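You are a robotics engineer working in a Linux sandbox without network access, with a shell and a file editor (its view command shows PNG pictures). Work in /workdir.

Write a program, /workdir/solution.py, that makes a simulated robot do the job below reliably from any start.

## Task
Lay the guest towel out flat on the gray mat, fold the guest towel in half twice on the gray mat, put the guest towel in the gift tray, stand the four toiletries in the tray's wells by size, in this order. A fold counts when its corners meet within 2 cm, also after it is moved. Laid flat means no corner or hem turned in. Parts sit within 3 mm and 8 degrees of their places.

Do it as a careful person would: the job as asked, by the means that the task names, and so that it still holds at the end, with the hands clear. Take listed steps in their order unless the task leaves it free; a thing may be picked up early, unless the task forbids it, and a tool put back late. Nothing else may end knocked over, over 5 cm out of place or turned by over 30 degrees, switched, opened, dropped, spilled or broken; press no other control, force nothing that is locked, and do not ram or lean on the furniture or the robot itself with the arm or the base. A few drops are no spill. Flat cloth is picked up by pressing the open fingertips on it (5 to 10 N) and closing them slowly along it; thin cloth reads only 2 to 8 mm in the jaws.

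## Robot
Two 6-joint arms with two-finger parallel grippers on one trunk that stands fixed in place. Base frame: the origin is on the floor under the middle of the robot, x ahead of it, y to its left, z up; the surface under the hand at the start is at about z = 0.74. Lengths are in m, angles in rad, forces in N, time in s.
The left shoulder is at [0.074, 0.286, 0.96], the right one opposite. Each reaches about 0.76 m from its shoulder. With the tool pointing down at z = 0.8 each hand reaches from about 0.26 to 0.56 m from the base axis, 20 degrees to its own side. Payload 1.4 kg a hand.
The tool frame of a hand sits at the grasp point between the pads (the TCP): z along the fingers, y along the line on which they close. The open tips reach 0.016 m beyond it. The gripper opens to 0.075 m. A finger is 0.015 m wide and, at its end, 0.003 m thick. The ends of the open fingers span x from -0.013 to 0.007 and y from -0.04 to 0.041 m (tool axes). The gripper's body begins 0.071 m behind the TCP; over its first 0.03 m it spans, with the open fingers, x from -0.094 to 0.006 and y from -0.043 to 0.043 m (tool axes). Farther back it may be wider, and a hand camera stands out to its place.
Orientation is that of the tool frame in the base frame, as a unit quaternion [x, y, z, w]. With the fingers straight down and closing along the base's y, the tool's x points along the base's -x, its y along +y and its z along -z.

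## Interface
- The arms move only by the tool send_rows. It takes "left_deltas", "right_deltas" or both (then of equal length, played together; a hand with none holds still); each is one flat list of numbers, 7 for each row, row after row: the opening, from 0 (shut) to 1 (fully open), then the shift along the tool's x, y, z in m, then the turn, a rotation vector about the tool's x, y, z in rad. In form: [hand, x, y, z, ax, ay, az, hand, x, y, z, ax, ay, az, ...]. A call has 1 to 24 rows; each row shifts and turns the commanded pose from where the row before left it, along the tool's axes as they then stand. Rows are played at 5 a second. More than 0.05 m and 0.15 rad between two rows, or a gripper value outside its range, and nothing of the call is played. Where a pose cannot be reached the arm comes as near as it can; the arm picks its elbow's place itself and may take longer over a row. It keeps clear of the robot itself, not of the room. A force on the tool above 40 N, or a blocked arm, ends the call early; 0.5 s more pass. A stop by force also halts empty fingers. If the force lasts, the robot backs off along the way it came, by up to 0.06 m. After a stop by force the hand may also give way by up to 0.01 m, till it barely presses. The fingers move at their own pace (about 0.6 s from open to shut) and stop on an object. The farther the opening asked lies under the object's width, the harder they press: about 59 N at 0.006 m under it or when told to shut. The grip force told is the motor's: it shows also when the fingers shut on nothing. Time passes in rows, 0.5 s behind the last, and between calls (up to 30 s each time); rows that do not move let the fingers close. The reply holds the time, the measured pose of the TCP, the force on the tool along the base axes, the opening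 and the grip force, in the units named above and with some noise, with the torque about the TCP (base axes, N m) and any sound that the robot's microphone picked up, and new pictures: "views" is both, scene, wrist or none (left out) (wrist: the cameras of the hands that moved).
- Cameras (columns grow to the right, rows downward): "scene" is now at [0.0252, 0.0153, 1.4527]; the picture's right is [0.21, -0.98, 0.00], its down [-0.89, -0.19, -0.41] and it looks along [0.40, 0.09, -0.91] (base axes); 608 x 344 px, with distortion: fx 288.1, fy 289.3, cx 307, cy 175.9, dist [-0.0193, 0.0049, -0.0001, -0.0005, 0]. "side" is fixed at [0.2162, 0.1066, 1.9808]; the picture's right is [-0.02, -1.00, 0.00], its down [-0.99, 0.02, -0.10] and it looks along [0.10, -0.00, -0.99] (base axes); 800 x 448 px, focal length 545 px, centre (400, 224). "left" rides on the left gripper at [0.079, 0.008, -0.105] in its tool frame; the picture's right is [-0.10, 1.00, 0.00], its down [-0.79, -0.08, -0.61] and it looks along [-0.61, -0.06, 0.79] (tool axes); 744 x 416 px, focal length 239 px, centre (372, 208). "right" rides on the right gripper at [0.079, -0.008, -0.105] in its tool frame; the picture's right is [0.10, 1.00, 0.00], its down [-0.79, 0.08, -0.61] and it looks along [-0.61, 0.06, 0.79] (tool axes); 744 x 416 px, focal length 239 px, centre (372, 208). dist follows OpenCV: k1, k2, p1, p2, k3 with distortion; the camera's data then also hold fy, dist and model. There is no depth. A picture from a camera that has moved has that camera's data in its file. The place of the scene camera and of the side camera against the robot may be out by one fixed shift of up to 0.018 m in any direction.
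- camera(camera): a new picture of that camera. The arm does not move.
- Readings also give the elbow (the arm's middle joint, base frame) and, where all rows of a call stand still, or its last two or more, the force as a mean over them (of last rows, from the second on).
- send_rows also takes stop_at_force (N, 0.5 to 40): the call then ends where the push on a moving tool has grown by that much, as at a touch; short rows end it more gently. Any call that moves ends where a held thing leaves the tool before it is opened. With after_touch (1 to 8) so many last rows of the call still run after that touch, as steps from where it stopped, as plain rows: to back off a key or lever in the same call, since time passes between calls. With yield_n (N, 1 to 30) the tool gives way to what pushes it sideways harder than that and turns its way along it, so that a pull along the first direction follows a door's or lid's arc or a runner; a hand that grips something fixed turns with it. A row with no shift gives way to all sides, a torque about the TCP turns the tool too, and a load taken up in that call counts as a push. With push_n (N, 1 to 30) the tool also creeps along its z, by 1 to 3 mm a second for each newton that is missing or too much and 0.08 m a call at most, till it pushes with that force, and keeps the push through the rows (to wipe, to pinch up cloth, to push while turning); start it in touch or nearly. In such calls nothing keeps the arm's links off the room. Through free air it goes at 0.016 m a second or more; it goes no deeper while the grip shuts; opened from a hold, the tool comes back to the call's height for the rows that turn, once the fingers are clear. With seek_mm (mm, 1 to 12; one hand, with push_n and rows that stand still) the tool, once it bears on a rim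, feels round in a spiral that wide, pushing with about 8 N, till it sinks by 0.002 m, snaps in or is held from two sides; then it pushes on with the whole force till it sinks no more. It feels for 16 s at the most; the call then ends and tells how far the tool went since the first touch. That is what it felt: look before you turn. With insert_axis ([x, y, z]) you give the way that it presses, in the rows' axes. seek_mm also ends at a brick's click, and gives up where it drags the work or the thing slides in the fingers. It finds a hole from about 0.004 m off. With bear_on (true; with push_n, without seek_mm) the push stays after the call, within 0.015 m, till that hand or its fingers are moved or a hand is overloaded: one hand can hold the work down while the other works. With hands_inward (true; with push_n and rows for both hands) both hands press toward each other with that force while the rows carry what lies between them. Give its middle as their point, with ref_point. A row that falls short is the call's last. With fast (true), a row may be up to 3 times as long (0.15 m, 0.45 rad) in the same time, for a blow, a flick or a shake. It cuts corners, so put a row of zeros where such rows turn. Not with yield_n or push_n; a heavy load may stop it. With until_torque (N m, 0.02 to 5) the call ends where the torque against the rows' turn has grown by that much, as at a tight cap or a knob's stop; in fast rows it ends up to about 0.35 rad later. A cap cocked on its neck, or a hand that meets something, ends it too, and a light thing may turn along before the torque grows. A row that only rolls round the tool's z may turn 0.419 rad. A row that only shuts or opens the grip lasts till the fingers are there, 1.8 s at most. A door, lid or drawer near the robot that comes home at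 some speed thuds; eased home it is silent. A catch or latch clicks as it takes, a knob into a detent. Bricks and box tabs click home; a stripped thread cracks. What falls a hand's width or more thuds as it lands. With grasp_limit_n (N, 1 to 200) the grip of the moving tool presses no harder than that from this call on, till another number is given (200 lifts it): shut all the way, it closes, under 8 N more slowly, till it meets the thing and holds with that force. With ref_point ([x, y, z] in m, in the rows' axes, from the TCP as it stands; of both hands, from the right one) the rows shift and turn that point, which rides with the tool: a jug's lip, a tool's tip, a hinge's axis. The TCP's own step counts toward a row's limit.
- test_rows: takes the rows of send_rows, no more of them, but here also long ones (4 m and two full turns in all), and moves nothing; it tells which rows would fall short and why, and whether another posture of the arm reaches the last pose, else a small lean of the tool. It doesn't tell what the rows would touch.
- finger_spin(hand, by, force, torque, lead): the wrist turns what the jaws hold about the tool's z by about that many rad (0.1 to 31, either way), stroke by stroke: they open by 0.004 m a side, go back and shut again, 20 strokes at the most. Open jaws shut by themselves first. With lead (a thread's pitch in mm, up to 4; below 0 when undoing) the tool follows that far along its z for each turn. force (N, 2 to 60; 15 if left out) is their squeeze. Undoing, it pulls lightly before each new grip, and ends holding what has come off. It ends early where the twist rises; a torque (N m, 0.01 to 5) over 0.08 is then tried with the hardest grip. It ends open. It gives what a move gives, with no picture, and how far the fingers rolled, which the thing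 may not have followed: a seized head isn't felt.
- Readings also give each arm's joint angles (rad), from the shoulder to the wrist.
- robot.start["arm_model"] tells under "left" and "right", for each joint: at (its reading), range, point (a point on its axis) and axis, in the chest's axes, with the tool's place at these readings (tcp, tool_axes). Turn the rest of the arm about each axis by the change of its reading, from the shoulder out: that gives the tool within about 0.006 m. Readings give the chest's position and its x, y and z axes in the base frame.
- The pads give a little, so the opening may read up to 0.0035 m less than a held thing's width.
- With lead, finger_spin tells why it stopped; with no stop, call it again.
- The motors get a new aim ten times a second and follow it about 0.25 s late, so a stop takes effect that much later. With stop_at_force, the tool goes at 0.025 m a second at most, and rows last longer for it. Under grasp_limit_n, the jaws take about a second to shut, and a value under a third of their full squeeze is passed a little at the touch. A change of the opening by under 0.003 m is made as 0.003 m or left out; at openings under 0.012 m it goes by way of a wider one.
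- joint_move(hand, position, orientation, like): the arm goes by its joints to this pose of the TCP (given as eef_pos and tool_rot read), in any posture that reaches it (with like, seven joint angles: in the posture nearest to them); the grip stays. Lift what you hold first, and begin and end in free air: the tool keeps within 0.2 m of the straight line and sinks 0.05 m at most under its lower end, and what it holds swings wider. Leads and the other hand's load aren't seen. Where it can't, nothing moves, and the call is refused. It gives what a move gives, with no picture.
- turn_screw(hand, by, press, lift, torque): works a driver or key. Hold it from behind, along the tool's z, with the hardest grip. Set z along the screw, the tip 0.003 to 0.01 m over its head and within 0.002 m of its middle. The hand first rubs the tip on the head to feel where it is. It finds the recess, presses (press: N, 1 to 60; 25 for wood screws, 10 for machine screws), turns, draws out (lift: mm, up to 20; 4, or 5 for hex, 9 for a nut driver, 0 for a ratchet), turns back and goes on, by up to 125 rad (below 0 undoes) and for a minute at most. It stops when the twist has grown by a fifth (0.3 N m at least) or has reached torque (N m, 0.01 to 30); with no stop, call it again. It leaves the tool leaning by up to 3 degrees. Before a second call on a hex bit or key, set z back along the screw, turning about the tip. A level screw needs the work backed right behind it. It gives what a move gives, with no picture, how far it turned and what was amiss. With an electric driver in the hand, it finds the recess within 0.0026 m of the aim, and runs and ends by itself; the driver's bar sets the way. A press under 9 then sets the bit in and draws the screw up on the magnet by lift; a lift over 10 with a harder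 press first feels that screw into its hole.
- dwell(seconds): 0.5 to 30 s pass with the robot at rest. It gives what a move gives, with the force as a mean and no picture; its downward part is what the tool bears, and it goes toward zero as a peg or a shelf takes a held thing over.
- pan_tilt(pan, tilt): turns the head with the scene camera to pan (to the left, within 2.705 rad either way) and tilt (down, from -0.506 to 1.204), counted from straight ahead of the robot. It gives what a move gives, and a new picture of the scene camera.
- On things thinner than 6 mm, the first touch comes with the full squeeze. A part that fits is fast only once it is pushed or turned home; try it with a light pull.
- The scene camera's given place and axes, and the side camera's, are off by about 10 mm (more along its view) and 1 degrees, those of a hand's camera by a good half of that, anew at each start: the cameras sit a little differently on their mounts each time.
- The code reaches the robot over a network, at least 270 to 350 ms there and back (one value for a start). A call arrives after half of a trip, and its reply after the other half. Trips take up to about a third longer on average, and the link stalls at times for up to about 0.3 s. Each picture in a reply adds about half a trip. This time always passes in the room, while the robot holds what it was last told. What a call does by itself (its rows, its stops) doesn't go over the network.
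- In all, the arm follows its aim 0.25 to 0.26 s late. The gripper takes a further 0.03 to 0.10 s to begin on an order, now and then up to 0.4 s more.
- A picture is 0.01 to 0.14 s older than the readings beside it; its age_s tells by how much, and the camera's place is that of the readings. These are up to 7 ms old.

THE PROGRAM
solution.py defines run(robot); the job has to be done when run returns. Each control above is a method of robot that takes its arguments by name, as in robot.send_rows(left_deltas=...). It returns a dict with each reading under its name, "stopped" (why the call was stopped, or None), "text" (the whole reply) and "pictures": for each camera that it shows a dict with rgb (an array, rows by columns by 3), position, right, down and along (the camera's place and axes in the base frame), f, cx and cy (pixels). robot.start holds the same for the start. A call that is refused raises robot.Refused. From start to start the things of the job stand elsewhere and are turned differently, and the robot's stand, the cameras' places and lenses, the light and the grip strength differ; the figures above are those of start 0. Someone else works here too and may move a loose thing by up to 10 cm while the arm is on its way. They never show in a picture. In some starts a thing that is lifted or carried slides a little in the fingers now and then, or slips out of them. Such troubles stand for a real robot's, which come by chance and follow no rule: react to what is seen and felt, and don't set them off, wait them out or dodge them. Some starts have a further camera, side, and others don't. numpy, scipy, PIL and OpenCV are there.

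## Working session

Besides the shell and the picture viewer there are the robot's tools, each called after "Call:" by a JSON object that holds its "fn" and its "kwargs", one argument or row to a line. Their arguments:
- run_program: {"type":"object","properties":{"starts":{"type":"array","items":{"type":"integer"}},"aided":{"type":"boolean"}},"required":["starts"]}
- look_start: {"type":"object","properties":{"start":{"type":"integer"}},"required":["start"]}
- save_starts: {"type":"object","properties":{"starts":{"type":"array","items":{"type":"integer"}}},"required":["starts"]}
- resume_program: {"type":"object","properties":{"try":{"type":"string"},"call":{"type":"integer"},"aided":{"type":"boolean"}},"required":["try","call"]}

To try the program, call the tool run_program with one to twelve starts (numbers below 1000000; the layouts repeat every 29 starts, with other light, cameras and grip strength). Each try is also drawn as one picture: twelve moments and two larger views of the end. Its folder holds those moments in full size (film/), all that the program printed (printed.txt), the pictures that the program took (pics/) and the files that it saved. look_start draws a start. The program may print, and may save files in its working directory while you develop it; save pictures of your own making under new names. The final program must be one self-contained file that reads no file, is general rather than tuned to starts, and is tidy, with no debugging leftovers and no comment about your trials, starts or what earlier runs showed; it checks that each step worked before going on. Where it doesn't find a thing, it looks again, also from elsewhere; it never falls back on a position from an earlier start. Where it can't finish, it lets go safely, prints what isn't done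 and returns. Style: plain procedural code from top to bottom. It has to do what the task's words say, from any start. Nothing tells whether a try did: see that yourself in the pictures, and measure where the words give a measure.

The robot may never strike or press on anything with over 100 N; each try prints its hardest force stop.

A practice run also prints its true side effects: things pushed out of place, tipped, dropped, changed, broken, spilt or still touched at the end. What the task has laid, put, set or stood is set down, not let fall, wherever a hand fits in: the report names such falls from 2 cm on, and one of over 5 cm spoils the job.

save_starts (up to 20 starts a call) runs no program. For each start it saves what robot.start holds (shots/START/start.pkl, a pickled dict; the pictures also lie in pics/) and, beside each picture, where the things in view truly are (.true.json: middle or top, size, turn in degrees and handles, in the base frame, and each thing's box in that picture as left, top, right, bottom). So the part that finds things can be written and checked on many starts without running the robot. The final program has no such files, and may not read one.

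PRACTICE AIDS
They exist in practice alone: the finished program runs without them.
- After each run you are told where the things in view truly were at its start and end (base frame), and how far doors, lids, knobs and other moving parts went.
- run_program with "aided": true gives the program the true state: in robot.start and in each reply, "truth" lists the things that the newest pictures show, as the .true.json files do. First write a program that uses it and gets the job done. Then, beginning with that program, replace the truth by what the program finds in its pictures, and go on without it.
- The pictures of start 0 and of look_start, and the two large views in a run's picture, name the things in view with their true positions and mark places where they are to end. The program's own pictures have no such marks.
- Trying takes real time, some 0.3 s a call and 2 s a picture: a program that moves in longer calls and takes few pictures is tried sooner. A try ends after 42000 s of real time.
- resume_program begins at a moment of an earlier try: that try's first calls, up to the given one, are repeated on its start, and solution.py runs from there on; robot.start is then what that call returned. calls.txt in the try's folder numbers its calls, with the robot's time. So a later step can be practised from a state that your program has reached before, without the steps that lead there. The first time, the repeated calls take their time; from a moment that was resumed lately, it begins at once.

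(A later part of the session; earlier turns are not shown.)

```bash
cd /workdir && cat src/d_survey.py src/e_tray.py src/g_towel.py
```

```text
# ---------------------------------------------------------------- the table

MAT, MAT_TOP = np.array([0.2, 0.45]), 0.7413
PARK = {"left": (np.array([0.09, 0.55, 0.98]), tool_axes(1.4)), "right": (np.array([0.26, -0.48, 0.98]), tool_axes(-0.4))}
TOUR = {"left": [(0.40, 0.30, 0.98, 0.0, 0.45), (0.33, 0.10, 0.94, -1.6, 0.0), (0.25, 0.50, 0.92, -0.6, 0.0),
                 (0.38, 0.46, 0.94, 1.8, 0.25)],
        "right": [(0.36, -0.33, 0.98, 0.0, 0.45), (0.33, -0.28, 0.94, 1.4, 0.0), (0.26, 0.04, 0.93, 0.2, 0.2),
                  (0.38, 0.10, 0.94, 2.2, 0.55)]}
ARM_SPREAD = np.array([0.012, 0.012, 0.012, 0.06, 0.05, 0.06, 0.03, 0.004, 0.007, 0.005, 0.01, 0.01, 0.01])
PLAY = np.array([0.005] * 3 + [0.001] * 3)
HEAD_SPREAD = np.array([0.015] * 3 + [0.015] * 3)


def plan_grid(cell, low=(0.0, -0.6), high=(0.9, 1.0)):
    return np.stack(np.meshgrid(np.arange(low[0], high[0], cell), np.arange(low[1], high[1], cell), indexing="ij"), -1)


def in_frame(points, pose):
    """Points in the frame of something that lies at pose (x, y, heading)."""
    d = np.asarray(points)[..., :2] - pose[:2]
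    return np.stack([d @ ray(pose[2]), d @ left_of(ray(pose[2]))], -1)


def from_frame(points, pose):
    points = np.asarray(points, float)
    return pose[:2] + points[..., :1] * ray(pose[2]) + points[..., 1:2] * left_of(ray(pose[2]))


def box_distance(local, half):
    d = np.abs(local) - half
    return length(np.maximum(d, 0)) + np.minimum(d.max(-1), 0)


def best_match(layers, grid, pattern, size, angles):
    """The pose at which a pattern (weights for each layer, by place in its own frame) fits best, and its score."""
    cell = grid[1, 0, 0] - grid[0, 0, 0]
    span = np.arange(-int(size / cell), int(size / cell) + 1) * cell
    local = np.stack(np.meshgrid(span, span, indexing="ij"), -1)
    best = -np.inf, None
    for angle in angles:
        weights = pattern(in_frame(local, np.array([0.0, 0.0, angle])))
        score = sum(cv2.filter2D(layer, -1, w.astype(np.float32), borderType=cv2.BORDER_CONSTANT)
                    for layer, w in zip(layers, weights))
        if score.max() > best[0]:
            best = score.max(), np.append(grid[np.unravel_index(score.argmax(), score.shape)], angle)
    return best[1], best[0]


def share(mask):
    return mask / max(mask.sum(), 1)


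def find_mat(view):
    grid = plan_grid(0.008)
    wood = sample(ramp(view["yellow"], 0.15, 0.3), project(view, at(grid, TABLE)))

    def pattern(local):
        d = box_distance(local, MAT)
        return [share((d > 0) & (d < 0.024)) - 0.5 * share((d < 0) & (d > -0.024)) - 2 * share(d < 0)]
    pose, score = best_match([wood], grid, pattern, 0.55, np.radians(np.arange(-20, 21, 2)))
    return pose if score > 0.25 else None


def rectangle_edges(pose, half, z, channel, inward, count=24):
    corners = at(from_frame(half * np.array([[1, 1], [-1, 1], [-1, -1], [1, -1]]), pose), z)
    return np.vstack([straight_edge(a, b, at(left_of(unit(b - a)), 0.0) * inward, channel, count=count)
                      for a, b in zip(corners, np.roll(corners, -1, 0))])


def calibrate(views, mat):
    """Fit the mat's place and the errors of both arms and of all cameras to the mat's edges."""
    slots = {"scene": np.arange(3, 9), "left": np.arange(9, 22), "right": np.arange(22, 35)}
    home = {h: reading(h, state["robot"].start) for h in HANDS}
    home_lines = {h: joint_lines(h, *home[h]) for h in HANDS}

    def error_of(name, x):
        error = x[slots[name]]
        if name in HANDS:
            error[7:10] += home[name][0] + error[7:10] - true_pose(name, *home[name], error, home_lines[name])[0]
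        return error

    def sights(with_tray):
        found = []
        for k, view in enumerate(views):
            own = 38 + 6 * k + np.arange(6)
            used = np.concatenate([np.arange(3), slots[view["name"]], own, [35, 36, 37]])
            bright = np.percentile(view["light"][view["yellow"] >= np.percentile(view["yellow"], 85)], 75)
            shaded = view["hidden"] | (view["light"] < bright - 0.6) | (view["maps"][TRAY] > 0.7)

            def posed(x, view=view, own=own):
                return nudged(placed(view, error_of(view["name"], x)), x[own] * (view["name"] in HANDS))
            found.append((lambda x, posed=posed, shaded=shaded: (
                {**posed(x), "hidden": shaded}, rectangle_edges(x[:3], MAT, MAT_TOP, WARM, 1, 50)), used))
            if with_tray:
                found.append((lambda x, posed=posed, eye=posed(x)["p"]: (posed(x), tray_edges(x[35:38], eye)[::2]), used))
        return found
    spread = np.concatenate([[0.03] * 3, HEAD_SPREAD, ARM_SPREAD, ARM_SPREAD, [0.03] * 3, *[PLAY] * len(views)])
    x = np.append(mat, np.zeros(len(spread) - 3))
    centre = x.copy()
    x, counts = fit_outlines(sights(False), x, spread, (40, 28, 18, 11, 7, 4))
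    state["mat"] = x[:3]
    tray = find_tray(placed(views[0], error_of("scene", x)))
    if tray is not None:
        x[35:38] = centre[35:38] = tray
        x = fit_outlines(sights(True), x, spread, (5, 4, 3), centre)[0]
    state['slack']=x[38:].reshape(-1,6); state['caltray']=x[35:38]
    names = np.array([view["name"] for view in views])
    if any(counts[names == name, 1].sum() < 0.3 * counts[names == name, 0].sum() for name in slots):
        return False
    state.update(mat=x[:3], head=error_of("scene", x), error={h: error_of(h, x) for h in HANDS})
    state["aim"] = {h: true_pose(h, *state["sent"][h]) for h in HANDS}
    state["counts"] = counts
    for name in slots:
        tints = []
        for view in (placed(view) for view in views if view["name"] == name):
            pixels = project(view, at(from_frame(plan_grid(0.02, -MAT + 0.03, MAT - 0.03), x[:3]), TABLE))
            free = (sample(view["hidden"], pixels, 1.0) == 0) & (sample(view["light"], pixels) > 4.3)
            tint = np.column_stack([sample(view["red"], pixels[free]), sample(view["yellow"], pixels[free])])
            tints.append(tint[length(tint) < 0.15] + view["cast"])
        if len(np.vstack(tints)) > 20:
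            state["cast"][name] = tuple(np.median(np.vstack(tints), 0))
    return True


def survey():
    """Show the mat to all cameras, and learn from its edges how arms and cameras really stand."""
    state["robot"].pan_tilt(pan=0.3, tilt=1.1)
    replies = []
    for stops in zip(*TOUR.values()):
        paths = {h: [step(stop[:3], tool_axes(stop[3], stop[4], bearing(h, stop)), JAW), step()]
                 for h, stop in zip(TOUR, stops)}
        if not move(paths, speed=0.1, views="wrist"):
            return False
        replies.append(state["reply"])
    move({h: [step(*PARK[h])] for h in HANDS}, speed=0.1)
    scene = look("scene")
    views = [scene]
    for hand in HANDS:
        lightest = np.max([reply["pictures"][hand]["rgb"] for reply in replies], 0)
        error = mount_error({**picture(hand, replies[0]), "rgb": lightest})
        if error is None:
            return False
        state["mount"][hand] = error
        views += [seen(hand, reply) for reply in replies]
    mat = find_mat(scene)
    return mat is not None and calibrate(views, mat)


# ---------------------------------------------------------------- the tray

TRAY_HALF = np.array([0.127, 0.12])
BOARD_HALF = np.array([0.165, 0.135])
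WALL, BOARD_TOP, FLOOR, STRIP_TOP, RIM = 0.005, 0.75, 0.7565, 0.769, 0.774
STRIP, WELL_LINE = 0.0507, 0.0862
WELLS = {"pot": (0.0818, 0.026), "vial": (0.0199, 0.0153), "tube": (-0.0381, 0.0193), "balm": (-0.092, 0.0113)}


def tray_edges(pose, seen_from, rough=False):
    """The tray's outline; its frame's x runs from the towel's compartment to the wells."""
    local = in_frame(seen_from, pose)
    rows = []
    for n in np.array([[1.0, 0, 0], [-1, 0, 0], [0, 1, 0], [0, -1, 0]]):
        t = at(left_of(n), 0.0)
        out, half = np.abs(n[:2]) @ TRAY_HALF, np.abs(t[:2]) @ TRAY_HALF
        beyond = local @ n[:2] - out
        a, b = n * out - t * half, n * out + t * half
        if rough:
            z = BOARD_TOP if beyond > 0 else RIM
            rows.append(straight_edge(a + UP * z, b + UP * z, n, TRAY))
            continue
        rows.append(straight_edge(a + UP * RIM, b + UP * RIM, n, LIGHT if beyond > 0 else TRAY, not 0 < beyond < 0.03))
        a, b = n * (out - WALL) - t * (half - WALL), n * (out - WALL) + t * (half - WALL)
        a[0], b[0] = min(a[0], STRIP), min(b[0], STRIP)
        shown = local @ n[:2] < a @ n - 0.03
        rows.append(straight_edge(at(a, STRIP_TOP if n[0] > 0 else RIM), at(b, STRIP_TOP if n[0] > 0 else RIM), -n, LIGHT, shown))
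        rows.append(straight_edge(at(a, FLOOR), at(b, FLOOR), n, LIGHT, shown))
    for along, radius in () if rough else WELLS.values():
        centre = np.array([WELL_LINE, along])
        n = at(ray(heading(centre - local) + np.linspace(-1.1, 1.1, 14)), 0.0)
        slant = length(centre - local) / (seen_from[2] - RIM)
        rows.append(edge(at(centre, STRIP_TOP) + n * radius, at(left_of(n), 0.0), -n, LIGHT, slant > 0.2))
        rows.append(edge(at(centre, FLOOR) + n * radius, at(left_of(n), 0.0), n, LIGHT, 0.2 < slant < 80 * radius)[3:-3])
    rows = np.vstack(rows)
    rows[:, :9] = (rows[:, :9].reshape(-1, 3) @ turn(UP * pose[2]).T).reshape(-1, 9)
    rows[:, :2] += pose[:2]
    return rows


def fit_tray(view, pose, windows=(4, 3, 2), spread=(0.02, 0.02, 0.1)):
    pose, counts = fit_outlines([(lambda x: (view, tray_edges(x, view["p"])), range(3))], pose, spread, windows)
    return pose, counts[0]


def find_tray(view):
    grid = plan_grid(0.006, (0.1, -0.5), (0.85, 0.8))
    brown = sample(view["maps"][TRAY], project(view, at(grid, RIM - 0.005)))
    brown *= box_distance(in_frame(grid, state["mat"]), MAT) < 0.12

    def pattern(local):
        d = box_distance(local, TRAY_HALF)
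        return [0.5 * share(d < 0) + 0.5 * share((d < 0) & (d > -0.02)) - share((d > 0) & (d < 0.02))]
    rough, score = best_match([brown], grid, pattern, 0.2, np.radians(np.arange(0, 90, 3)))
    if score < 0.4:
        return None
    fits = [fit_tray(view, rough + [0, 0, k * np.pi / 2], (6, 4, 3, 2)) for k in range(4)]
    pose, counts = max(fits, key=lambda fit: fit[1][1] / max(fit[1][0], 1))
    state['tray_scores']=[round(f[1][1]/f[1][0],2) for f in fits]
    return pose if counts[1] > 0.3 * counts[0] else None


def find_board(view, tray):
    grid = plan_grid(0.005, (0.05, -0.5), (0.85, 0.8))
    pixels = project(view, at(grid, BOARD_TOP))
    light = sample(view["light"], pixels)
    on_mat = box_distance(in_frame(grid, state["mat"]), MAT) < 0
    bright = np.percentile(light[on_mat], 75)
    dark = ramp(bright - light, 0.3, 0.55) - 0.5
    dark *= (box_distance(in_frame(grid, tray), TRAY_HALF) > 0.01) & (box_distance(in_frame(grid, state["mat"]), MAT) < 0.02)

    def pattern(local):
        d = box_distance(local, BOARD_HALF)
        return [share((d < 0) & (d > -0.03)) + share(d < 0) - share((d > 0) & (d < 0.015))]
    pose, score = best_match([dark.astype(np.float32)], grid, pattern, 0.24, state["mat"][2] + np.radians(np.arange(-15, 16, 3)))
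    return pose if score > 0.15 else None


# ---------------------------------------------------------------- seeing the towel

LONG, SHORT, CLOTH_TOP = 0.376, 0.258, 0.745


def cloth(view):
    glare = (view["rgb"][..., 2] > 245) * (view["yellow"] < -0.04)
    return ramp(np.maximum(-view["yellow"], 2.6 * view["red"] * glare), 0.12, 0.22) * (view["red"] > -0.05) * ~view["hidden"]


def outline(view, centre, size, cell, z=CLOTH_TOP):
    """The rim of the largest patch of cloth around a place, anticlockwise, and which of its points are really seen."""
    grid = plan_grid(cell, centre - size, centre + size)
    pixels = project(view, at(grid, z))
    mask = grown(grown(sample(cloth(view), pixels) > 0.5, 1), -1)
    rims = cv2.findContours(mask.astype(np.uint8), cv2.RETR_EXTERNAL, cv2.CHAIN_APPROX_NONE)[0]
    rim = max(rims, key=cv2.contourArea)[:, 0, ::-1] if rims else []
    if len(rim) * cell < 0.08:
        return None, None
    blind = sample(view["hidden"], pixels, 1.0) > 0
    blind[[0, -1]] = blind[:, [0, -1]] = True
    points, shown = grid[rim[:, 0], rim[:, 1]], ~grown(blind, 3)[rim[:, 0], rim[:, 1]]
    run = np.append(0, np.cumsum(length(np.roll(points, -1, 0) - points)))
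    even = np.searchsorted(run, np.arange(0, run[-1], 0.002)) % len(points)
    points, shown = points[even], shown[even]
    return (points, shown) if area(points) > 0 else (points[::-1], shown[::-1])


def area(rim):
    return 0.5 * (left_of(rim) * np.roll(rim, -1, 0)).sum()


def tips(rim, shown):
    """The rim's pointed places: where, their angle, and which way the rim runs on from them and back."""
    span = min(16, len(rim) // 5)
    ahead, behind = unit(np.roll(rim, -span, 0) - rim), unit(np.roll(rim, span, 0) - rim)
    angle = np.arctan2((left_of(ahead) * behind).sum(1), (ahead * behind).sum(1)) % (2 * np.pi)
    sharpest = (angle == ndimage.minimum_filter1d(angle, span, mode="wrap")) & (angle < 2.3) & shown
    found = []
    for k in np.nonzero(sharpest)[0]:
        around = np.roll(rim, span + 2 - k, 0)[:2 * span + 5]
        on, back = unit(around[-3:].mean(0) - around[span + 5:span + 8].mean(0)), unit(around[:3].mean(0) - around[span - 3:span].mean(0))
        nose = around[span - 3:span + 8]
        found.append(dict(at=nose[np.argmin(nose @ (on + back))], angle=angle[k], index=k, on=on, back=back))
    return found


def towel_outline(z=CLOTH_TOP):
    return outline(look("scene"), state["mat"][:2], 0.6, 0.002, z)


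def drift(view, rim, spot, size, z=CLOTH_TOP):
    """How far a hand camera sees the cloth around a spot shifted from this rim; None where they don't match."""
    near, shown = outline(view, spot, size + 0.03, 0.0015, z)
    near = [] if near is None else near[shown & (length(near - spot) < size)]
    if len(near) < 15:
        return None
    tree, shift = cKDTree(np.vstack([rim, (rim + np.roll(rim, 1, 0)) / 2])), np.zeros(2)
    for cell, blur in ((0.003, 0.005), (0.0005, 0.003)):
        shifts = shift + plan_grid(cell, [-6 * cell] * 2, [6.5 * cell] * 2).reshape(-1, 2)
        match = np.exp(-0.5 * (tree.query(near - shifts[:, None])[0] / blur) ** 2).mean(1)
        shift = shifts[np.argmax(match - (length(shifts) / 0.05) ** 2)]
    return shift if match.max() > 0.35 else None


def bow(rim, a, b):
    """How far the rim strays from the straight line between two of its points."""
    first, last = (np.argmin(length(rim - p)) for p in (a, b))
    between = np.roll(rim, -first, 0)[:(last - first) % len(rim) + 1]
    return np.abs((between - a) @ left_of(unit(b - a))).max()


def corners_of(rim):
    """Where the sides of a four-sided rim meet: near left, near right, far right, far left."""
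    angle = wrap(np.radians(cv2.minAreaRect(rim.astype(np.float32))[2]), np.pi / 2)
    corners = []
    for k in np.argmax(rim @ ray(angle + np.pi * np.array([0.75, 1.25, 1.75, 0.25])).T, 0):
        around = np.roll(rim, -k, 0)
        sides = [cv2.fitLine(part.astype(np.float32), cv2.DIST_L2, 0, 1e-4, 1e-4)[:, 0] for part in (around[7:35], around[-34:-6])]
        normals = np.array([left_of(side[:2]) for side in sides])
        square = abs(np.linalg.det(normals)) > 0.7
        corners.append(np.linalg.solve(normals, [n @ side[2:] for n, side in zip(normals, sides)]) if square else rim[k])
    return np.array(corners, float)


def unevenness(rim, shown, size):
    """How far the rim is from a rectangle of this size (ahead, sideways); 1 is the limit."""
    corners = corners_of(rim)
    after = np.roll(corners, -1, 0)
    sides = length(after - corners) - np.tile(size[::-1] - 0.007, 2)
    diagonals = length(corners[:2] - corners[2:]) - length(size - 0.007)
    cut = cKDTree(rim).query(corners)[0]
    bows = [bow(rim, a, b) for a, b in zip(corners, after)]
    return np.array([np.abs(sides).max() / 0.015, np.abs(diagonals).max() / 0.018, cut.max() / 0.0088, max(bows) / 0.016, 2.0 * (~shown).any()])


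def near_hem(rim, found):
    """The two corners of a clean long hem that faces the robot, left one first, or None."""
    pairs = []
    for a in found:
        for b in found:
            hem = b["at"] - a["at"]
            if LONG - 0.04 < length(hem) < LONG + 0.02 and unit(hem)[1] < -0.7:
                blunt = max(abs(a["angle"] - 1.57), abs(b["angle"] - 1.57))
                pairs.append((abs(length(hem) - LONG) / 0.04 + bow(rim, a["at"], b["at"]) / 0.04 + blunt / 0.8, a, b))
    score, a, b = min(pairs, key=lambda pair: pair[0], default=(np.inf, None, None))
    return (a, b) if score < 1.7 else None
```

```bash
cd /workdir && cat src/h_cloth.py src/i_fold.py src/x5.py src/dev.py
```

```text
# ---------------------------------------------------------------- gripping cloth

DEPTH, INSET = 0.026, 0.02
TURNS = np.stack(np.meshgrid(np.linspace(-1, 1, 9), np.arange(-18, 19) * 0.05), -1).reshape(-1, 2)


def nip_job(spot, yaw, jaw, top=CLOTH_TOP, play=0.1, size=0.15):
    """Both fingertips press on the cloth and close, which raises a ridge between them."""
    return dict(spot=np.array(spot), yaw=yaw, jaw=jaw, side=0, rise=0.0, push=8.0, top=top, play=play, tilt=0.0, size=size)


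def clamp_job(edge_at, inward, side, depth=DEPTH, rise=0.002, play=0.3, size=0.07):
    """One fingertip holds the cloth down and the other scoops up its edge; the first is on this side of the yaw."""
    return dict(spot=edge_at + inward * depth, yaw=heading(inward) - side * np.pi / 2, jaw=depth + 0.01 + 0.8 * rise,
                side=side, rise=rise, push=3.0, top=CLOTH_TOP + rise, play=play, tilt=0.0, size=size)


def pinch_pose(job, jaw, yaw, tilt):
    """The fingertips' middle and the hand's angles when a pinch has closed to this opening."""
    cant = job["side"] * np.arcsin(job["rise"] / max(jaw, 0.01 + 1.6 * job["rise"]))
    place = job["spot"] - job["side"] * left_of(ray(yaw)) * jaw * np.cos(cant) / 2
    return at(place, MAT_TOP + job["rise"] / 2 + 0.007 * np.abs(np.sin(tilt))), np.stack([yaw, cant + 0 * yaw, tilt], -1)


def pinch_turn(hand, job):
    """The yaw and tilt that reach and room allow for a pinch, and their cost."""
    def lack_of(turns):
        lack = 0.0
        for jaw in (job["jaw"], 0.008):
            tip, angles = pinch_pose(job, jaw, *turns.T)
            axes = grip_axes(angles)
            pressed = tip - axes[..., 2] * TIP - UP * 0.006
            lack = lack + shortfall(hand, tip, axes, jaw) + np.maximum(0.5 - reach_margin(hand, pressed, axes) / 0.09, 0)
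        return lack
    options = TURNS * [job["play"], 1] + [job["yaw"], 0]
    return cheapest(options, length((options - [job["yaw"], job["tilt"]]) * [2, 1]), lack_of)


def holding(hand):
    return state["jaw"][hand] == 0 and grip_width(hand) > 0.0012


def press(hand, leg, force, views=None):
    if state.get("axis", True) and abs(aimed_angles(hand)[2]) > 0.15:
        try:
            return move({hand: [leg]}, push_n=force, insert_axis=(-state["aim"][hand][1][2]).tolist(), views=views)
        except state["robot"].Refused as why:
            state["axis"] = False
            log("refused", why)
    return move({hand: [leg]}, push_n=force, views=views)


def pinch(hand, job, rim):
    """Grip the cloth where it lies as the rim tells, with a second try; returns whether the hand holds it."""
    def pose(jaw, shift):
        tip, angles = pinch_pose(job, jaw, *job["turn"])
        return tip + shift, grip_axes(angles)
    job["turn"] = pinch_turn(hand, job)[0]
    for _ in range(2):
        tip, angles = pinch_pose(job, job["jaw"], *job["turn"])
        if not travel({hand: (tip + UP * 0.06, angles)}, JAW, "wrist"):
            return False
        shift = drift(seen(hand), rim, job["spot"], job["size"], job["top"])
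        log("drift", hand, shift, job["turn"], job["spot"])
        if shift is None:
            return False
        over = pose(job["jaw"], at(shift, job["top"] - MAT_TOP + 0.008))
        if not move({hand: [tip_step(*over, job["jaw"], 3)]}):
            return False
        settle({hand: tip_step(*over)[:2]}, 0.002, 2)
        press(hand, step(rows=8), job["push"], DEV_VIEWS)
        log("down", hand, fingertip(hand) - pose(job["jaw"], at(shift, 0.0))[0], grip_angles(measured(hand)[1]))
        if job["side"]:
            sunk = aimed_tip(hand) - pose(job["jaw"], UP * 0.002)[0]
            move({hand: [tip_step(*pose(jaw, sunk), jaw) for jaw in np.arange(job["jaw"], 0.0125, -0.004)]})
            move({hand: [tip_step(*pose(0.008, sunk + UP * 0.0003 * k), 0.0) for k in range(4)]}, views=DEV_VIEWS)
        else:
            press(hand, step(jaw=0.0, rows=6), job["push"], DEV_VIEWS)
        log("closed", hand, fingertip(hand) - pose(0.008, at(shift, 0.0))[0], grip_width(hand))
        if holding(hand):
            return True
    return False


def carry(tracks, speed=0.035, views=None):
    """Lead gripping hands along their tracks (fingertip place and wished angles); returns whether they still hold."""
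    moved = move({h: [air_step(h, tip, wish) for tip, wish in track] for h, track in tracks.items()}, speed, views)
    return moved and all(holding(h) for h in tracks)


def laying(end, way, hang, yaw, tilt, floor=MAT_TOP, drag=0.045, low=0.02):
    """The track that brushes hanging cloth down along a way, so that it ends flat behind the fingers."""
    lean = -np.sign(way @ left_of(ray(yaw)))
    stops = [(-hang - drag - 0.01, hang + 0.035, 0.15), (-hang - drag + 0.03, hang, 0.25),
             (-hang - drag + 0.085, hang - 0.045, 0.3), (-0.02, low + 0.008, 0.5), (0.0, low, 0.5)]
    return [(at(end + way * run, floor + z), (yaw, lean * cant, tilt)) for run, z, cant in stops]


def track_tilt(hand, track, tilt=0.0):
    """The tilt that serves a whole track, and what the track then costs."""
    for tip, (yaw, cant, _) in track:
        tilt = eased(hand, tip, (yaw, cant, tilt), 0.008)[0][2]
    return tilt, max(eased(hand, tip, (yaw, cant, tilt), 0.008)[1] for tip, (yaw, cant, _) in track) + 0.5 * abs(tilt)


def let_go(hands, away=(0.0, 0.0), jaw=0.04):
    """Open the hands and draw them off the cloth."""
    sweep = ((0.003, 0.0, 1), (0.006, 0.002, 2), (0.02, 0.015, 3), (0.025, 0.06, 2))
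    move({h: [air_step(h, aimed_tip(h) + at(np.asarray(away) * run, z), aimed_angles(h), jaw, rows) for run, z, rows in sweep]
          for h in hands}, views=DEV_VIEWS)


def put_down(hands):
    """Lower whatever cloth the hands hold onto the mat, and let go."""
    held = [h for h in hands if holding(h)]
    if held:
        carry({h: [(at(from_frame([0.1, SIDE[h] * 0.13], state["place"]), 0.77), aimed_angles(h) * [1, 0, 0])] for h in held})
    let_go(hands)


# ---------------------------------------------------------------- laying the towel flat

def hem_spot(hand, place):
    return from_frame([0.0, SIDE[hand] * (LONG / 2 - INSET)], place)


def work_place():
    """Where the flat towel lies best for both hands: the middle of its near hem, and the heading across it."""
    mat, options = state["mat"], []
    near = max(0.014 - MAT[0], 0.255 - mat[0])
    for v in np.arange(-0.15, MAT[1] - LONG / 2 - 0.02, 0.01):
        place = np.append(from_frame([near, v], mat), mat[2])
        rim = from_frame(box_points([0, -LONG / 2, 0], [SHORT, LONG / 2, 0], (9, 9, 1))[:, :2], place)
        room = min(box_distance(in_frame(rim, pose), half).min() - rounding for pose, half, rounding, _ in state["solids"].values())
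        if room > 0.015 and len(options) < 8:
            jobs = (clamp_job(hem_spot("right", place), ray(mat[2]), -1),
                    nip_job(from_frame([SHORT / 2, INSET - LONG / 2], place), mat[2] + np.pi / 2, 0.04))
            options.append((sum(pinch_turn("right", job)[1] for job in jobs) - 8 * min(room, 0.04) + 2 * v, place))
    log("place", [(round(c, 2), p[1].round(3)) for c, p in options])
    return min(options, key=lambda option: option[0])[1] if options else None


def hem_clamp(tip, onward, side):
    """A clamp on the hem that runs on from a tip, or on the one that runs back from it."""
    along = tip["on"] if onward else tip["back"]
    return clamp_job(tip["at"] + along * INSET, left_of(along) * (1 if onward else -1), side)


def corner_job(rim, shown):
    """A grip for the left hand on what looks most like a free corner."""
    options = []
    for tip in tips(rim, shown):
        middle = unit(tip["on"] + tip["back"])
        jobs = [hem_clamp(tip, True, 1), hem_clamp(tip, True, -1)]
        if V["grip"] == "nip":
            jobs = [nip_job(tip["at"] + middle * 0.026, heading(middle) + half, 0.04, play=0.4, size=0.07) for half in (0, np.pi)]
        for job in jobs:
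            looks = 0.8 * abs(tip["angle"] - 1.57) - 8 * length(tip["at"] - rim.mean(0)) + 3 * tip["at"][0]
            options.append((looks + 0.3 * pinch_turn("left", job)[1] + 0.3 * (job["side"] < 0), job))
    log("corner", [(round(c, 2), j["spot"].round(3), j["side"]) for c, j in options])
    cost, job = min(options, key=lambda option: option[0], default=(np.inf, None))
    return job if cost < 1.5 else None


def trail(rim, shown):
    """Hang the towel from a corner and trail it out along the near side of the work place; the left hand keeps hold."""
    place, job = state["place"], corner_job(rim, shown)
    if job is None or not pinch("left", job, rim):
        return None
    first = aimed_angles("left")[0]
    last = place[2] + (V["yaw"] if job["side"] >= 0 else np.pi / 2)
    top, end = from_frame([0.09, 0.085 - LONG / 2], place), from_frame([0.03, LONG / 2 + 0.02], place)
    middle, H = rim.mean(0), V["H"]
    track = [(at(aimed_tip("left"), 0.79), (first, 0, job["turn"][1])), (at(middle, CLOTH_TOP + 0.2), (first, 0, 0))]
    track += [(at(middle + (top - middle) * run, CLOTH_TOP + z * H), (first + (last - first) * run, 0, 0))
              for run, z in ((0.0, 0.8), (0.3, 1), (0.65, 1), (1, 1))]
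    if not carry({"left": track}, 0.045, DEV_SCENE):
        return None
    tw("hung")
    track = [(at(top + (end - top) * run, CLOTH_TOP + z), (last, 0, 0))
             for run, z in ((0, min(H, V["down"])), (0.2, 0.27), (0.5, 0.16), (0.8, 0.065), (1, 0.025))]
    return job if carry({"left": track}, 0.04) else None


def second_corner(rim, shown):
    """A grip for the right hand on the corner that lies a long hem away from the left hand."""
    held, options = fingertip("left")[:2], []
    for tip in tips(rim, shown):
        toward = held - tip["at"]
        onward = tip["on"] @ toward > tip["back"] @ toward
        straight = unit(toward) @ (tip["on"] if onward else tip["back"])
        miss = abs(length(toward) - LONG + INSET + 0.005) / 0.03 + (1 - straight) / 0.2 + abs(tip["angle"] - 1.5) / 0.8
        job = hem_clamp(tip, onward, 1 if onward else -1)
        log("second", tip["at"], round(tip["angle"], 2), round(length(toward), 3), onward, round(straight, 2), round(miss, 2))
        if miss < 2.5:
            options.append((miss + 0.5 * onward + 0.5 * pinch_turn("right", job)[1], job))
    cost, job = min(options, key=lambda option: option[0], default=(np.inf, None))
    return job if cost < 5 else None


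def spread():
    """With a long hem in both hands: hang the towel, and lay it down toward the robot."""
    place = state["place"]
    ahead, hang = ray(place[2]), SHORT - DEPTH + 0.005
    span = np.clip(length(fingertip("left") - fingertip("right")) + 0.006, LONG - 2 * INSET - 0.015, LONG - 2 * INSET + 0.008)
    ends = {h: from_frame([DEPTH - 0.005, SIDE[h] * span / 2], place) for h in HANDS}
    yaws = {h: place[2] + np.pi / 2 * (1 if aimed_angles(h)[0] > 0 else -1) for h in HANDS}
    for drag in (0.045, 0.03, 0.015, 0.0):
        fits = {h: track_tilt(h, laying(ends[h], -ahead, hang, yaws[h], 0.0, drag=drag), aimed_angles(h)[2]) for h in HANDS}
        if max(cost for _, cost in fits.values()) < 10:
            break
    log("spread", span, drag, fits, yaws)
    tracks = {h: laying(ends[h], -ahead, hang, yaws[h], fits[h][0], drag=drag) for h in HANDS}
    lifts = {}
    for hand, ((top, wish), *_) in tracks.items():
        start, angles = aimed_tip(hand), aimed_angles(hand)
        lifts[hand] = [(at(start[:2] + (top - start)[:2] * run, MAT_TOP + z), angles + (wish - angles) * turned)
                       for run, z, turned in ((0.02, 0.05, 0), (0.15, 0.16, 0.5), (0.4, 0.29, 1), (0.8, 0.3, 1))] + [(top, wish)]
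    if not carry(lifts, 0.04):
        return False
    move({h: [step(rows=3)] for h in HANDS}, views=DEV_SCENE)
    tw("hung2")
    if not carry(tracks, 0.028, DEV_BOTH):
        return False
    tw("laid")
    let_go(HANDS, -ahead, 0.024)
    return True


def lay_flat():
    """Returns the rim of the towel once it lies flat, or None."""
    for attempt in range(V["attempts"] + 1):
        park(HANDS)
        rim, shown = towel_outline()
        tw(f"look{attempt}")
        if rim is None:
            continue
        uneven = unevenness(rim, shown, np.array([SHORT, LONG]))
        log("uneven", uneven)
        if uneven.max() < 1:
            return rim
        if attempt == V["attempts"]:
            break
        hem = near_hem(rim, tips(rim, shown))
        jobs = hem and {h: hem_clamp(tip, h == "left", -1) for h, tip in zip(HANDS, hem)}
        if jobs and max(pinch_turn(h, job)[1] for h, job in jobs.items()) < 10:
            log("by hem")
            held = all(pinch(h, jobs[h], rim) for h in HANDS[::-1])
        else:
            held = trail(rim, shown) is not None
            if held:
                rim, shown = towel_outline()
                tw("trailed")
                job = None if rim is None else second_corner(rim, shown)
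                held = job is not None and pinch("right", job, rim)
        if not (held and spread()):
            log("MISS")
            put_down([h for h in HANDS if state["jaw"][h] == 0] or HANDS)
    return None


# ---------------------------------------------------------------- folding

def raise_and_lay(jobs, ends, way, hang, rim, jaw, low):
    """Lift the cloth by its middle line so that both halves hang, and lay them down on each other."""
    for hand, job in jobs.items():
        track = laying(ends[hand], way, hang, job["yaw"], 0.0, low=low)
        job["tilt"] = track_tilt(hand, track, pinch_turn(hand, job)[0][1])[0]
    if not all(pinch(h, job, rim) for h, job in jobs.items()):
        return False
    lifts, tracks = {}, {}
    for hand, job in jobs.items():
        yaw, tilt = job["turn"]
        start, taut = aimed_tip(hand)[:2], job.get("taut", 0.0)
        lifts[hand] = [(at(start + taut * pull, MAT_TOP + z), (yaw, 0, tilt)) for pull, z in ((0.5, 0.03), (1, 0.09), (1, hang + 0.042))]
        tracks[hand] = laying(ends[hand] + start - job["spot"] + taut, way, hang, yaw, tilt, low=low)
    if not carry(lifts, 0.025, DEV_BOTH):
        return False
    tw("lifted")
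    if not carry({h: track[:1] for h, track in tracks.items()}):
        return False
    move({h: [step(rows=2)] for h in jobs}, views=DEV_SCENE)
    tw("hung3")
    if not carry(tracks, 0.022, DEV_SCENE):
        return False
    tw("laid3")
    let_go(list(jobs), way, jaw)
    return True


def first_fold(rim):
    """Fold the near half and the far half onto each other, with the crease toward the robot."""
    near_left, near_right, far_right, far_left = corners_of(rim)
    middles = {"right": (near_right + far_right) / 2, "left": (near_left + far_left) / 2}
    along = unit(middles["left"] - middles["right"])
    jobs, ends = {}, {}
    for hand, middle in middles.items():
        jobs[hand] = nip_job(middle - SIDE[hand] * along * INSET - left_of(along) * V["off1"], heading(along), V["jaw1"])
        jobs[hand]["taut"] = SIDE[hand] * along * 0.004
        half = length(middles["left"] - middles["right"]) / 2 - INSET
        ends[hand] = from_frame([0.04, SIDE[hand] * half], state["place"])
    return raise_and_lay(jobs, ends, -ray(state["place"][2]), SHORT / 2 - V["jaw1"] / 2 + 0.004, rim, 0.034, 0.016)


def into_tray(side, tilt=0.0):
    """The best track that lays the folded towel into the tray, held as from this side, and its tilt and cost."""
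    options = []
    for way in left_of(ray(state["tray"][2])) * np.array([[1], [-1]]):
        end = from_frame([(STRIP - TRAY_HALF[0] + WALL) / 2, 0.0], state["tray"]) + way * 0.075
        yaw = heading(-side * way) - np.pi / 2
        track = laying(end, way, 0.165, yaw, 0.0, FLOOR, 0.02, 0.024)
        steady, cost = track_tilt("left", track, tilt)
        cost += 3 * max(abs(wrap(yaw - bearing("left", end))) - ROLL, 0)
        options.append((cost, steady, way, laying(end, way, 0.165, yaw, steady, FLOOR, 0.02, 0.024)))
    return min(options, key=lambda option: option[0])


def second_fold(rim, side):
    """Fold the strip's ends onto each other, with the crease at the right (side 1) or at the left (side -1)."""
    corners = corners_of(rim)
    along = unit(corners[0] + corners[3] - corners[1] - corners[2])
    middle = corners.mean(0) + along * side * V["off2"]
    job = nip_job(middle, heading(along) - np.pi / 2, V["jaw2"], 0.751, size=0.21)
    end = from_frame([0.1, -side * 0.08], state["place"])
    return raise_and_lay({"left": job}, {"left": end}, -side * along, LONG / 2 - V["jaw2"] / 2 + 0.004, rim, 0.045, 0.02)


def move_to_tray(rim, side):
    """Take the folded towel by its last crease and lay it into the tray."""
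    corners = corners_of(rim)
    inward = unit(corners[0] + corners[3] - corners[1] - corners[2]) * side
    crease = corners.mean(0) + inward * ((rim - corners.mean(0)) @ inward).min()
    job = clamp_job(crease, inward, side, 0.045, 0.011, 0.1, 0.12)
    job["tilt"] = into_tray(side)[1]
    if not pinch("left", job, rim):
        return False
    yaw, tilt = job["turn"]
    _, _, way, track = into_tray(side, tilt)
    start, (top, wish) = aimed_tip("left")[:2], track[0]
    lift = [(at(start + inward * run, z), (yaw, side * cant, tilt))
            for run, z, cant in ((0.005, 0.79, 0.4), (0.04, 0.85, 0.3), (0.1, 0.91, 0.15), (0.12, 0.97, 0))]
    if not carry({"left": lift}, 0.03, DEV_SCENE):
        return False
    tw("lifted4")
    start, first = aimed_tip("left"), aimed_angles("left")
    last = unwound("left", top, wish)
    if not carry({"left": [(start + (at(top, 0.99) - start) * t, first + (last - first) * t) for t in (0.25, 0.5, 0.75, 1)] + track[:1]}, 0.04):
        return False
    move({"left": [step(rows=3)]}, views=DEV_SCENE)
    tw("hung4")
    if not carry({"left": track}, 0.022, DEV_SCENE):
        return False
    tw("laid4")
    let_go(["left"], way * 0.5, 0.045)
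    return True

DEV_VIEWS,DEV_SCENE,DEV_BOTH='wrist','scene','both'
def run(robot):
    global V
    n=startno(); robot=Spy(robot); begin(robot); v=n//29%12
    grip,H,yaw,down=[('clamp',.47,-1.2,.33),('clamp',.47,-1.2,.38),('clamp',.40,-1.2,.33),('clamp',.34,-1.2,.33),('clamp',.47,-0.6,.35),('clamp',.40,-0.6,.35),
                ('clamp',.47,-1.7,.35),('clamp',.40,-1.7,.35),('nip',.47,-1.2,.35),('nip',.40,-1.2,.35),('nip',.47,-0.4,.35),('nip',.34,-1.2,.33)][v]
    V=dict(grip=grip,H=H,yaw=yaw,down=down,attempts=3,off1=0.0,off2=0.0,jaw1=(0.04,0.05,0.032)[v%3],jaw2=(0.06,0.05)[v%2]); log(V)
    ok=survey(); log('survey',ok,state.get('mat'),state.get('caltray'),true_thing('gift tray'))
    truth_solids(); state['tray']=state['solids']['tray'][0]
    state['place']=work_place(); log('place',state['place'])
    rim=lay_flat()
    if rim is None: return
    log('FLAT')
    if not first_fold(rim): return log('MISS')
    park(HANDS); rim,shown=towel_outline(0.749); c=tw('fold1'); log('uneven',unevenness(rim,shown,np.array([SHORT/2,LONG])),corners_of(rim))
    side=min((1,-1),key=lambda s:into_tray(s)[0]); log('side',side,[into_tray(s)[:2] for s in(1,-1)])
    if not second_fold(rim,side): return log('MISS')
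    park(HANDS); rim,shown=towel_outline(0.757); c=tw('fold2'); log('uneven',unevenness(rim,shown,np.array([SHORT/2,LONG/2])),corners_of(rim))
    if not move_to_tray(rim,side): return log('MISS')
    park(HANDS); look('scene'); tw('moved'); log('tray',in_frame(state['T'],state['tray']))

# ---- DEV
import os, pickle, time as _time
np.set_printoptions(precision=4,suppress=True,linewidth=200)
def startno(): return int(os.getcwd().split('start')[-1].split('_')[0])
def log(*a):
    with open('log.txt','a') as f: print(f"[{state['reply']['time_s']:.0f}]" if state else '',*a,file=f)
class Spy:
    def __init__(s,robot):
        os.makedirs('pics',exist_ok=True); s.r=robot; s.start=robot.start; s.Refused=robot.Refused; s.seen=set(os.listdir('pics')); s.n=0; s.t0=_time.time(); s.truth=robot.start.get('truth'); s.known={}; s.note(s.truth)
        s.rec('start',{},robot.start,sorted(f for f in s.seen if f.endswith('png')))
    def note(s,t):
        for th in (t if isinstance(t,list) else t['things']) if t else []:
            if 'centre' in th: s.known[th['name']]=th
    def rec(s,name,kw,r,files):
        d={k:v for k,v in r.items() if k!='pictures'}
        d['pictures']={c:{k:v for k,v in p.items() if k!='rgb'} for c,p in (r.get('pictures') or {}).items()}
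        with open('trace.pkl','ab') as f: pickle.dump(dict(n=s.n,call=name,kw=kw,reply=d,files=files,real=_time.time()-s.t0,aim=dict(state.get('aim',{})),mount=dict(state.get('mount',{})),st={k:state.get(k) for k in ('error','head','cast','mat','mount','tray','solids','things')}),f)
    def __getattr__(s,name):
        fn=getattr(s.r,name)
        def call(**kw):
            r=fn(**kw); s.n+=1
            now=set(os.listdir('pics')); files=sorted(f for f in now-s.seen if f.endswith('png')); s.seen=now
            s.rec(name,kw,r,files)
            if r.get('truth'): s.truth=r['truth']; s.note(s.truth)
            hs=[h for h in HANDS if h+'_deltas' in kw]
            with open('log.txt','a') as f:
                print(f"  #{s.n} t={r.get('time_s')} real={_time.time()-s.t0:.0f} {name}",{k:(len(v)//7 if 'deltas' in k else v) for k,v in kw.items()},
                  *[f"{h[0]} {r[h+'_eef_pos']} F{r[h+'_ft_force']} w{r[h+'_grip_width']} g{r[h+'_finger_force']}" for h in hs if h+'_eef_pos' in r],(r.get('stopped') or '')[:90],['NOTE '+l[:170] for l in r['text'].split('\n') if 'out of reach' in l or 'leant' in l or 'sound' in l or 'thud' in l] or '',files,file=f)
            return r
        return call
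def true_thing(name): return state['robot'].known.get(name)
def tw(tag=''):
    T=true_thing('guest towel')
    if T is None: log(tag,'no towel'); return state.get('T')
    c=np.array(T['own_corners']); state['T']=c
    log(tag,'TOWEL',c.tolist(),'open',T['lies_open'],'top',T['top_z'],'edges',np.round(np.linalg.norm(c-np.roll(c,-1,0),axis=1),3),'diag',np.round(np.linalg.norm(c[:2]-c[2:],axis=1),3))
    return c
def truth_solids():
    t,b=true_thing('gift tray'),true_thing('black prep board')
    if t: state['solids']['tray']=(np.array([*t['centre'][:2],np.radians(t['yaw'])]),TRAY_HALF,0,RIM)
    state['solids']['board']=(np.array([*b['centre'][:2],np.radians(b['yaw']+90)]) if b else state['mat']+[-0.01,-0.28,0],BOARD_HALF,0,BOARD_TOP)
    for k in ['hand cream pot','bath salts tube','rose oil vial','balm stick']:
        t=true_thing(k)
        if t: state['solids'][k]=(np.array([*t['centre'][:2],0]),np.zeros(2),max(t['size'][:2])/2,t['foot_top_z'][1])
def next_job():
    import json,fcntl
    with open('/workdir/tmp/queue.json','r+') as f:
        fcntl.flock(f,fcntl.LOCK_EX); q=json.load(f); job=q.pop(0); f.seek(0); f.truncate(); json.dump(q,f)
    return job
def restore(run):
    t=state['reply']['time_s']; tr=[]
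    with open(f'/workdir/runs/{run}/trace.pkl','rb') as f:
        while True:
            try: tr.append(pickle.load(f))
            except EOFError: break
    k=min(range(len(tr)-1),key=lambda k:abs((tr[k]['reply'].get('time_s') or -9)-t))
    state.update({a:b for a,b in tr[k+1]['st'].items() if b is not None}); state['aim']=tr[k+1]['aim']
    state['sent']={h:reading_for(h,*state['aim'][h]) for h in HANDS}
    state['jaw']={h:(0.0 if grip_width(h)<0.015 else min(grip_width(h),JAW)) for h in HANDS}
    for e in tr[:k+1]: state['robot'].note(e['reply'].get('truth'))
    log('restored',run,tr[k]['n'],t,tr[k]['reply']['time_s'])
def play(legs,**k):
    return move({h:[l[h] for l in legs] for h in legs[0]},**k)
```

View /workdir/start0/pics/000_scene.png

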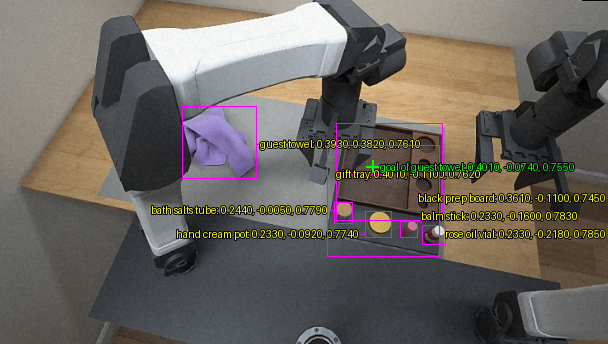

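```bash
cd /workdir && cat tools/plan.py tools/build.sh tools/wr.py && ls runs | tail -40 && python3 tools/plan.py tmp/p.png 8 'trailed' 015
```

```text
# montage of scene pictures in plan view at logged tags; usage: plan.py out cols TAGREGEX run [run...]   (run may be NNN for all starts)
import sys,re; sys.path.insert(0,'/workdir/tools')
from env import *
load_src('a_base','b_move','c_see','d_survey',g=globals())
ims=[];labs=[];runs=[]
for a in sys.argv[4:]: runs+=[a] if '_' in a else sorted((os.path.basename(d) for d in glob.glob(f'/workdir/runs/{a}_start*')),key=lambda s:int(s.split('start')[-1]))
for run in runs:
    tr=trace(run); n=0; state.update({k:v for k,v in tr[-1]['st'].items()}); m=state['mat']
    for l in open(f'/workdir/runs/{run}/log.txt'):
        if l.startswith('  #'): n=int(l.split()[0][1:])
        t=re.match(r'\[\d+\] (\w+) TOWEL',l)
        if not t or not re.fullmatch(sys.argv[3],t.group(1)): continue
        r=full_reply(run,tr[n])
        if 'scene' not in r['pictures']: continue
        v=picture('scene',r); lo=[-0.27,-0.45 if t.group(1) in('moved','laid4') else -0.2]
        g=plan_grid(0.002,m[:2]+lo,m[:2]+lo+[0.46,0.62])[::-1,::-1]
        px=project(v,at(g,0.745)).astype(np.float32); im=cv2.remap(v['rgb'],px[...,0],px[...,1],cv2.INTER_CUBIC)
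        T=things(r).get('guest towel')
        if T:
            for c,nm in zip(T['own_corners'],'ABCD'):
                q=on_level(v,project(v,c),0.745)[:2]; q=((g[0,0]-q)/0.002)[::-1].astype(int)
                cv2.circle(im,tuple(map(int,q)),2,(255,0,0),-1); cv2.putText(im,nm,(int(q[0])+3,int(q[1])-3),0,0.4,(255,255,0))
        ims.append(im); labs.append(f"{run[9:]} {t.group(1)} #{n} {T and T['lies_open']}")
montage(ims,sys.argv[1],int(sys.argv[2]),labels=labs)
#!/bin/bash
cd /workdir; cat $(for n in "$@"; do echo src/$n.py; done) > solution.py; python -m py_compile solution.py && wc -l solution.py
# wrist crops: wr.py out cols run:file,file ...
import sys; sys.path.insert(0,'/workdir/tools')
from env import *
import cv2
ims=[];labs=[]
for a in sys.argv[3:]:
    run,_,fs=a.partition(':')
    for f in fs.split(','):
        f=f[:-1].zfill(3)+'_'+{'l':'left','r':'right','s':'scene'}[f[-1]]
        im=np.array(Image.open(f'/workdir/runs/{run}/pics/{f}.png').convert('RGB'))
        im=im[::-1,::-1][110:350,222:522] if 'scene' not in f else im[60:300,150:450]
        ims.append(cv2.resize(np.ascontiguousarray(im),None,fx=1.3,fy=1.3,interpolation=cv2.INTER_CUBIC)); labs.append(run[4:]+' '+f)
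montage(ims,sys.argv[1],int(sys.argv[2]),labels=labs)
006_start189
006_start219
006_start257
006_start269
006_start31
006_start312
006_start329
006_start62
007_start0
007_start29
008_start0
008_start100
008_start117
008_start151
008_start189
008_start219
008_start257
008_start269
008_start31
008_start312
008_start329
008_start62
009_start0
010_start0
011_start0
012_start0
013_start0
014_start0
015_start123
015_start166
015_start180
015_start215
015_start235
015_start277
015_start314
015_start338
015_start348
015_start44
015_start60
015_start97
```

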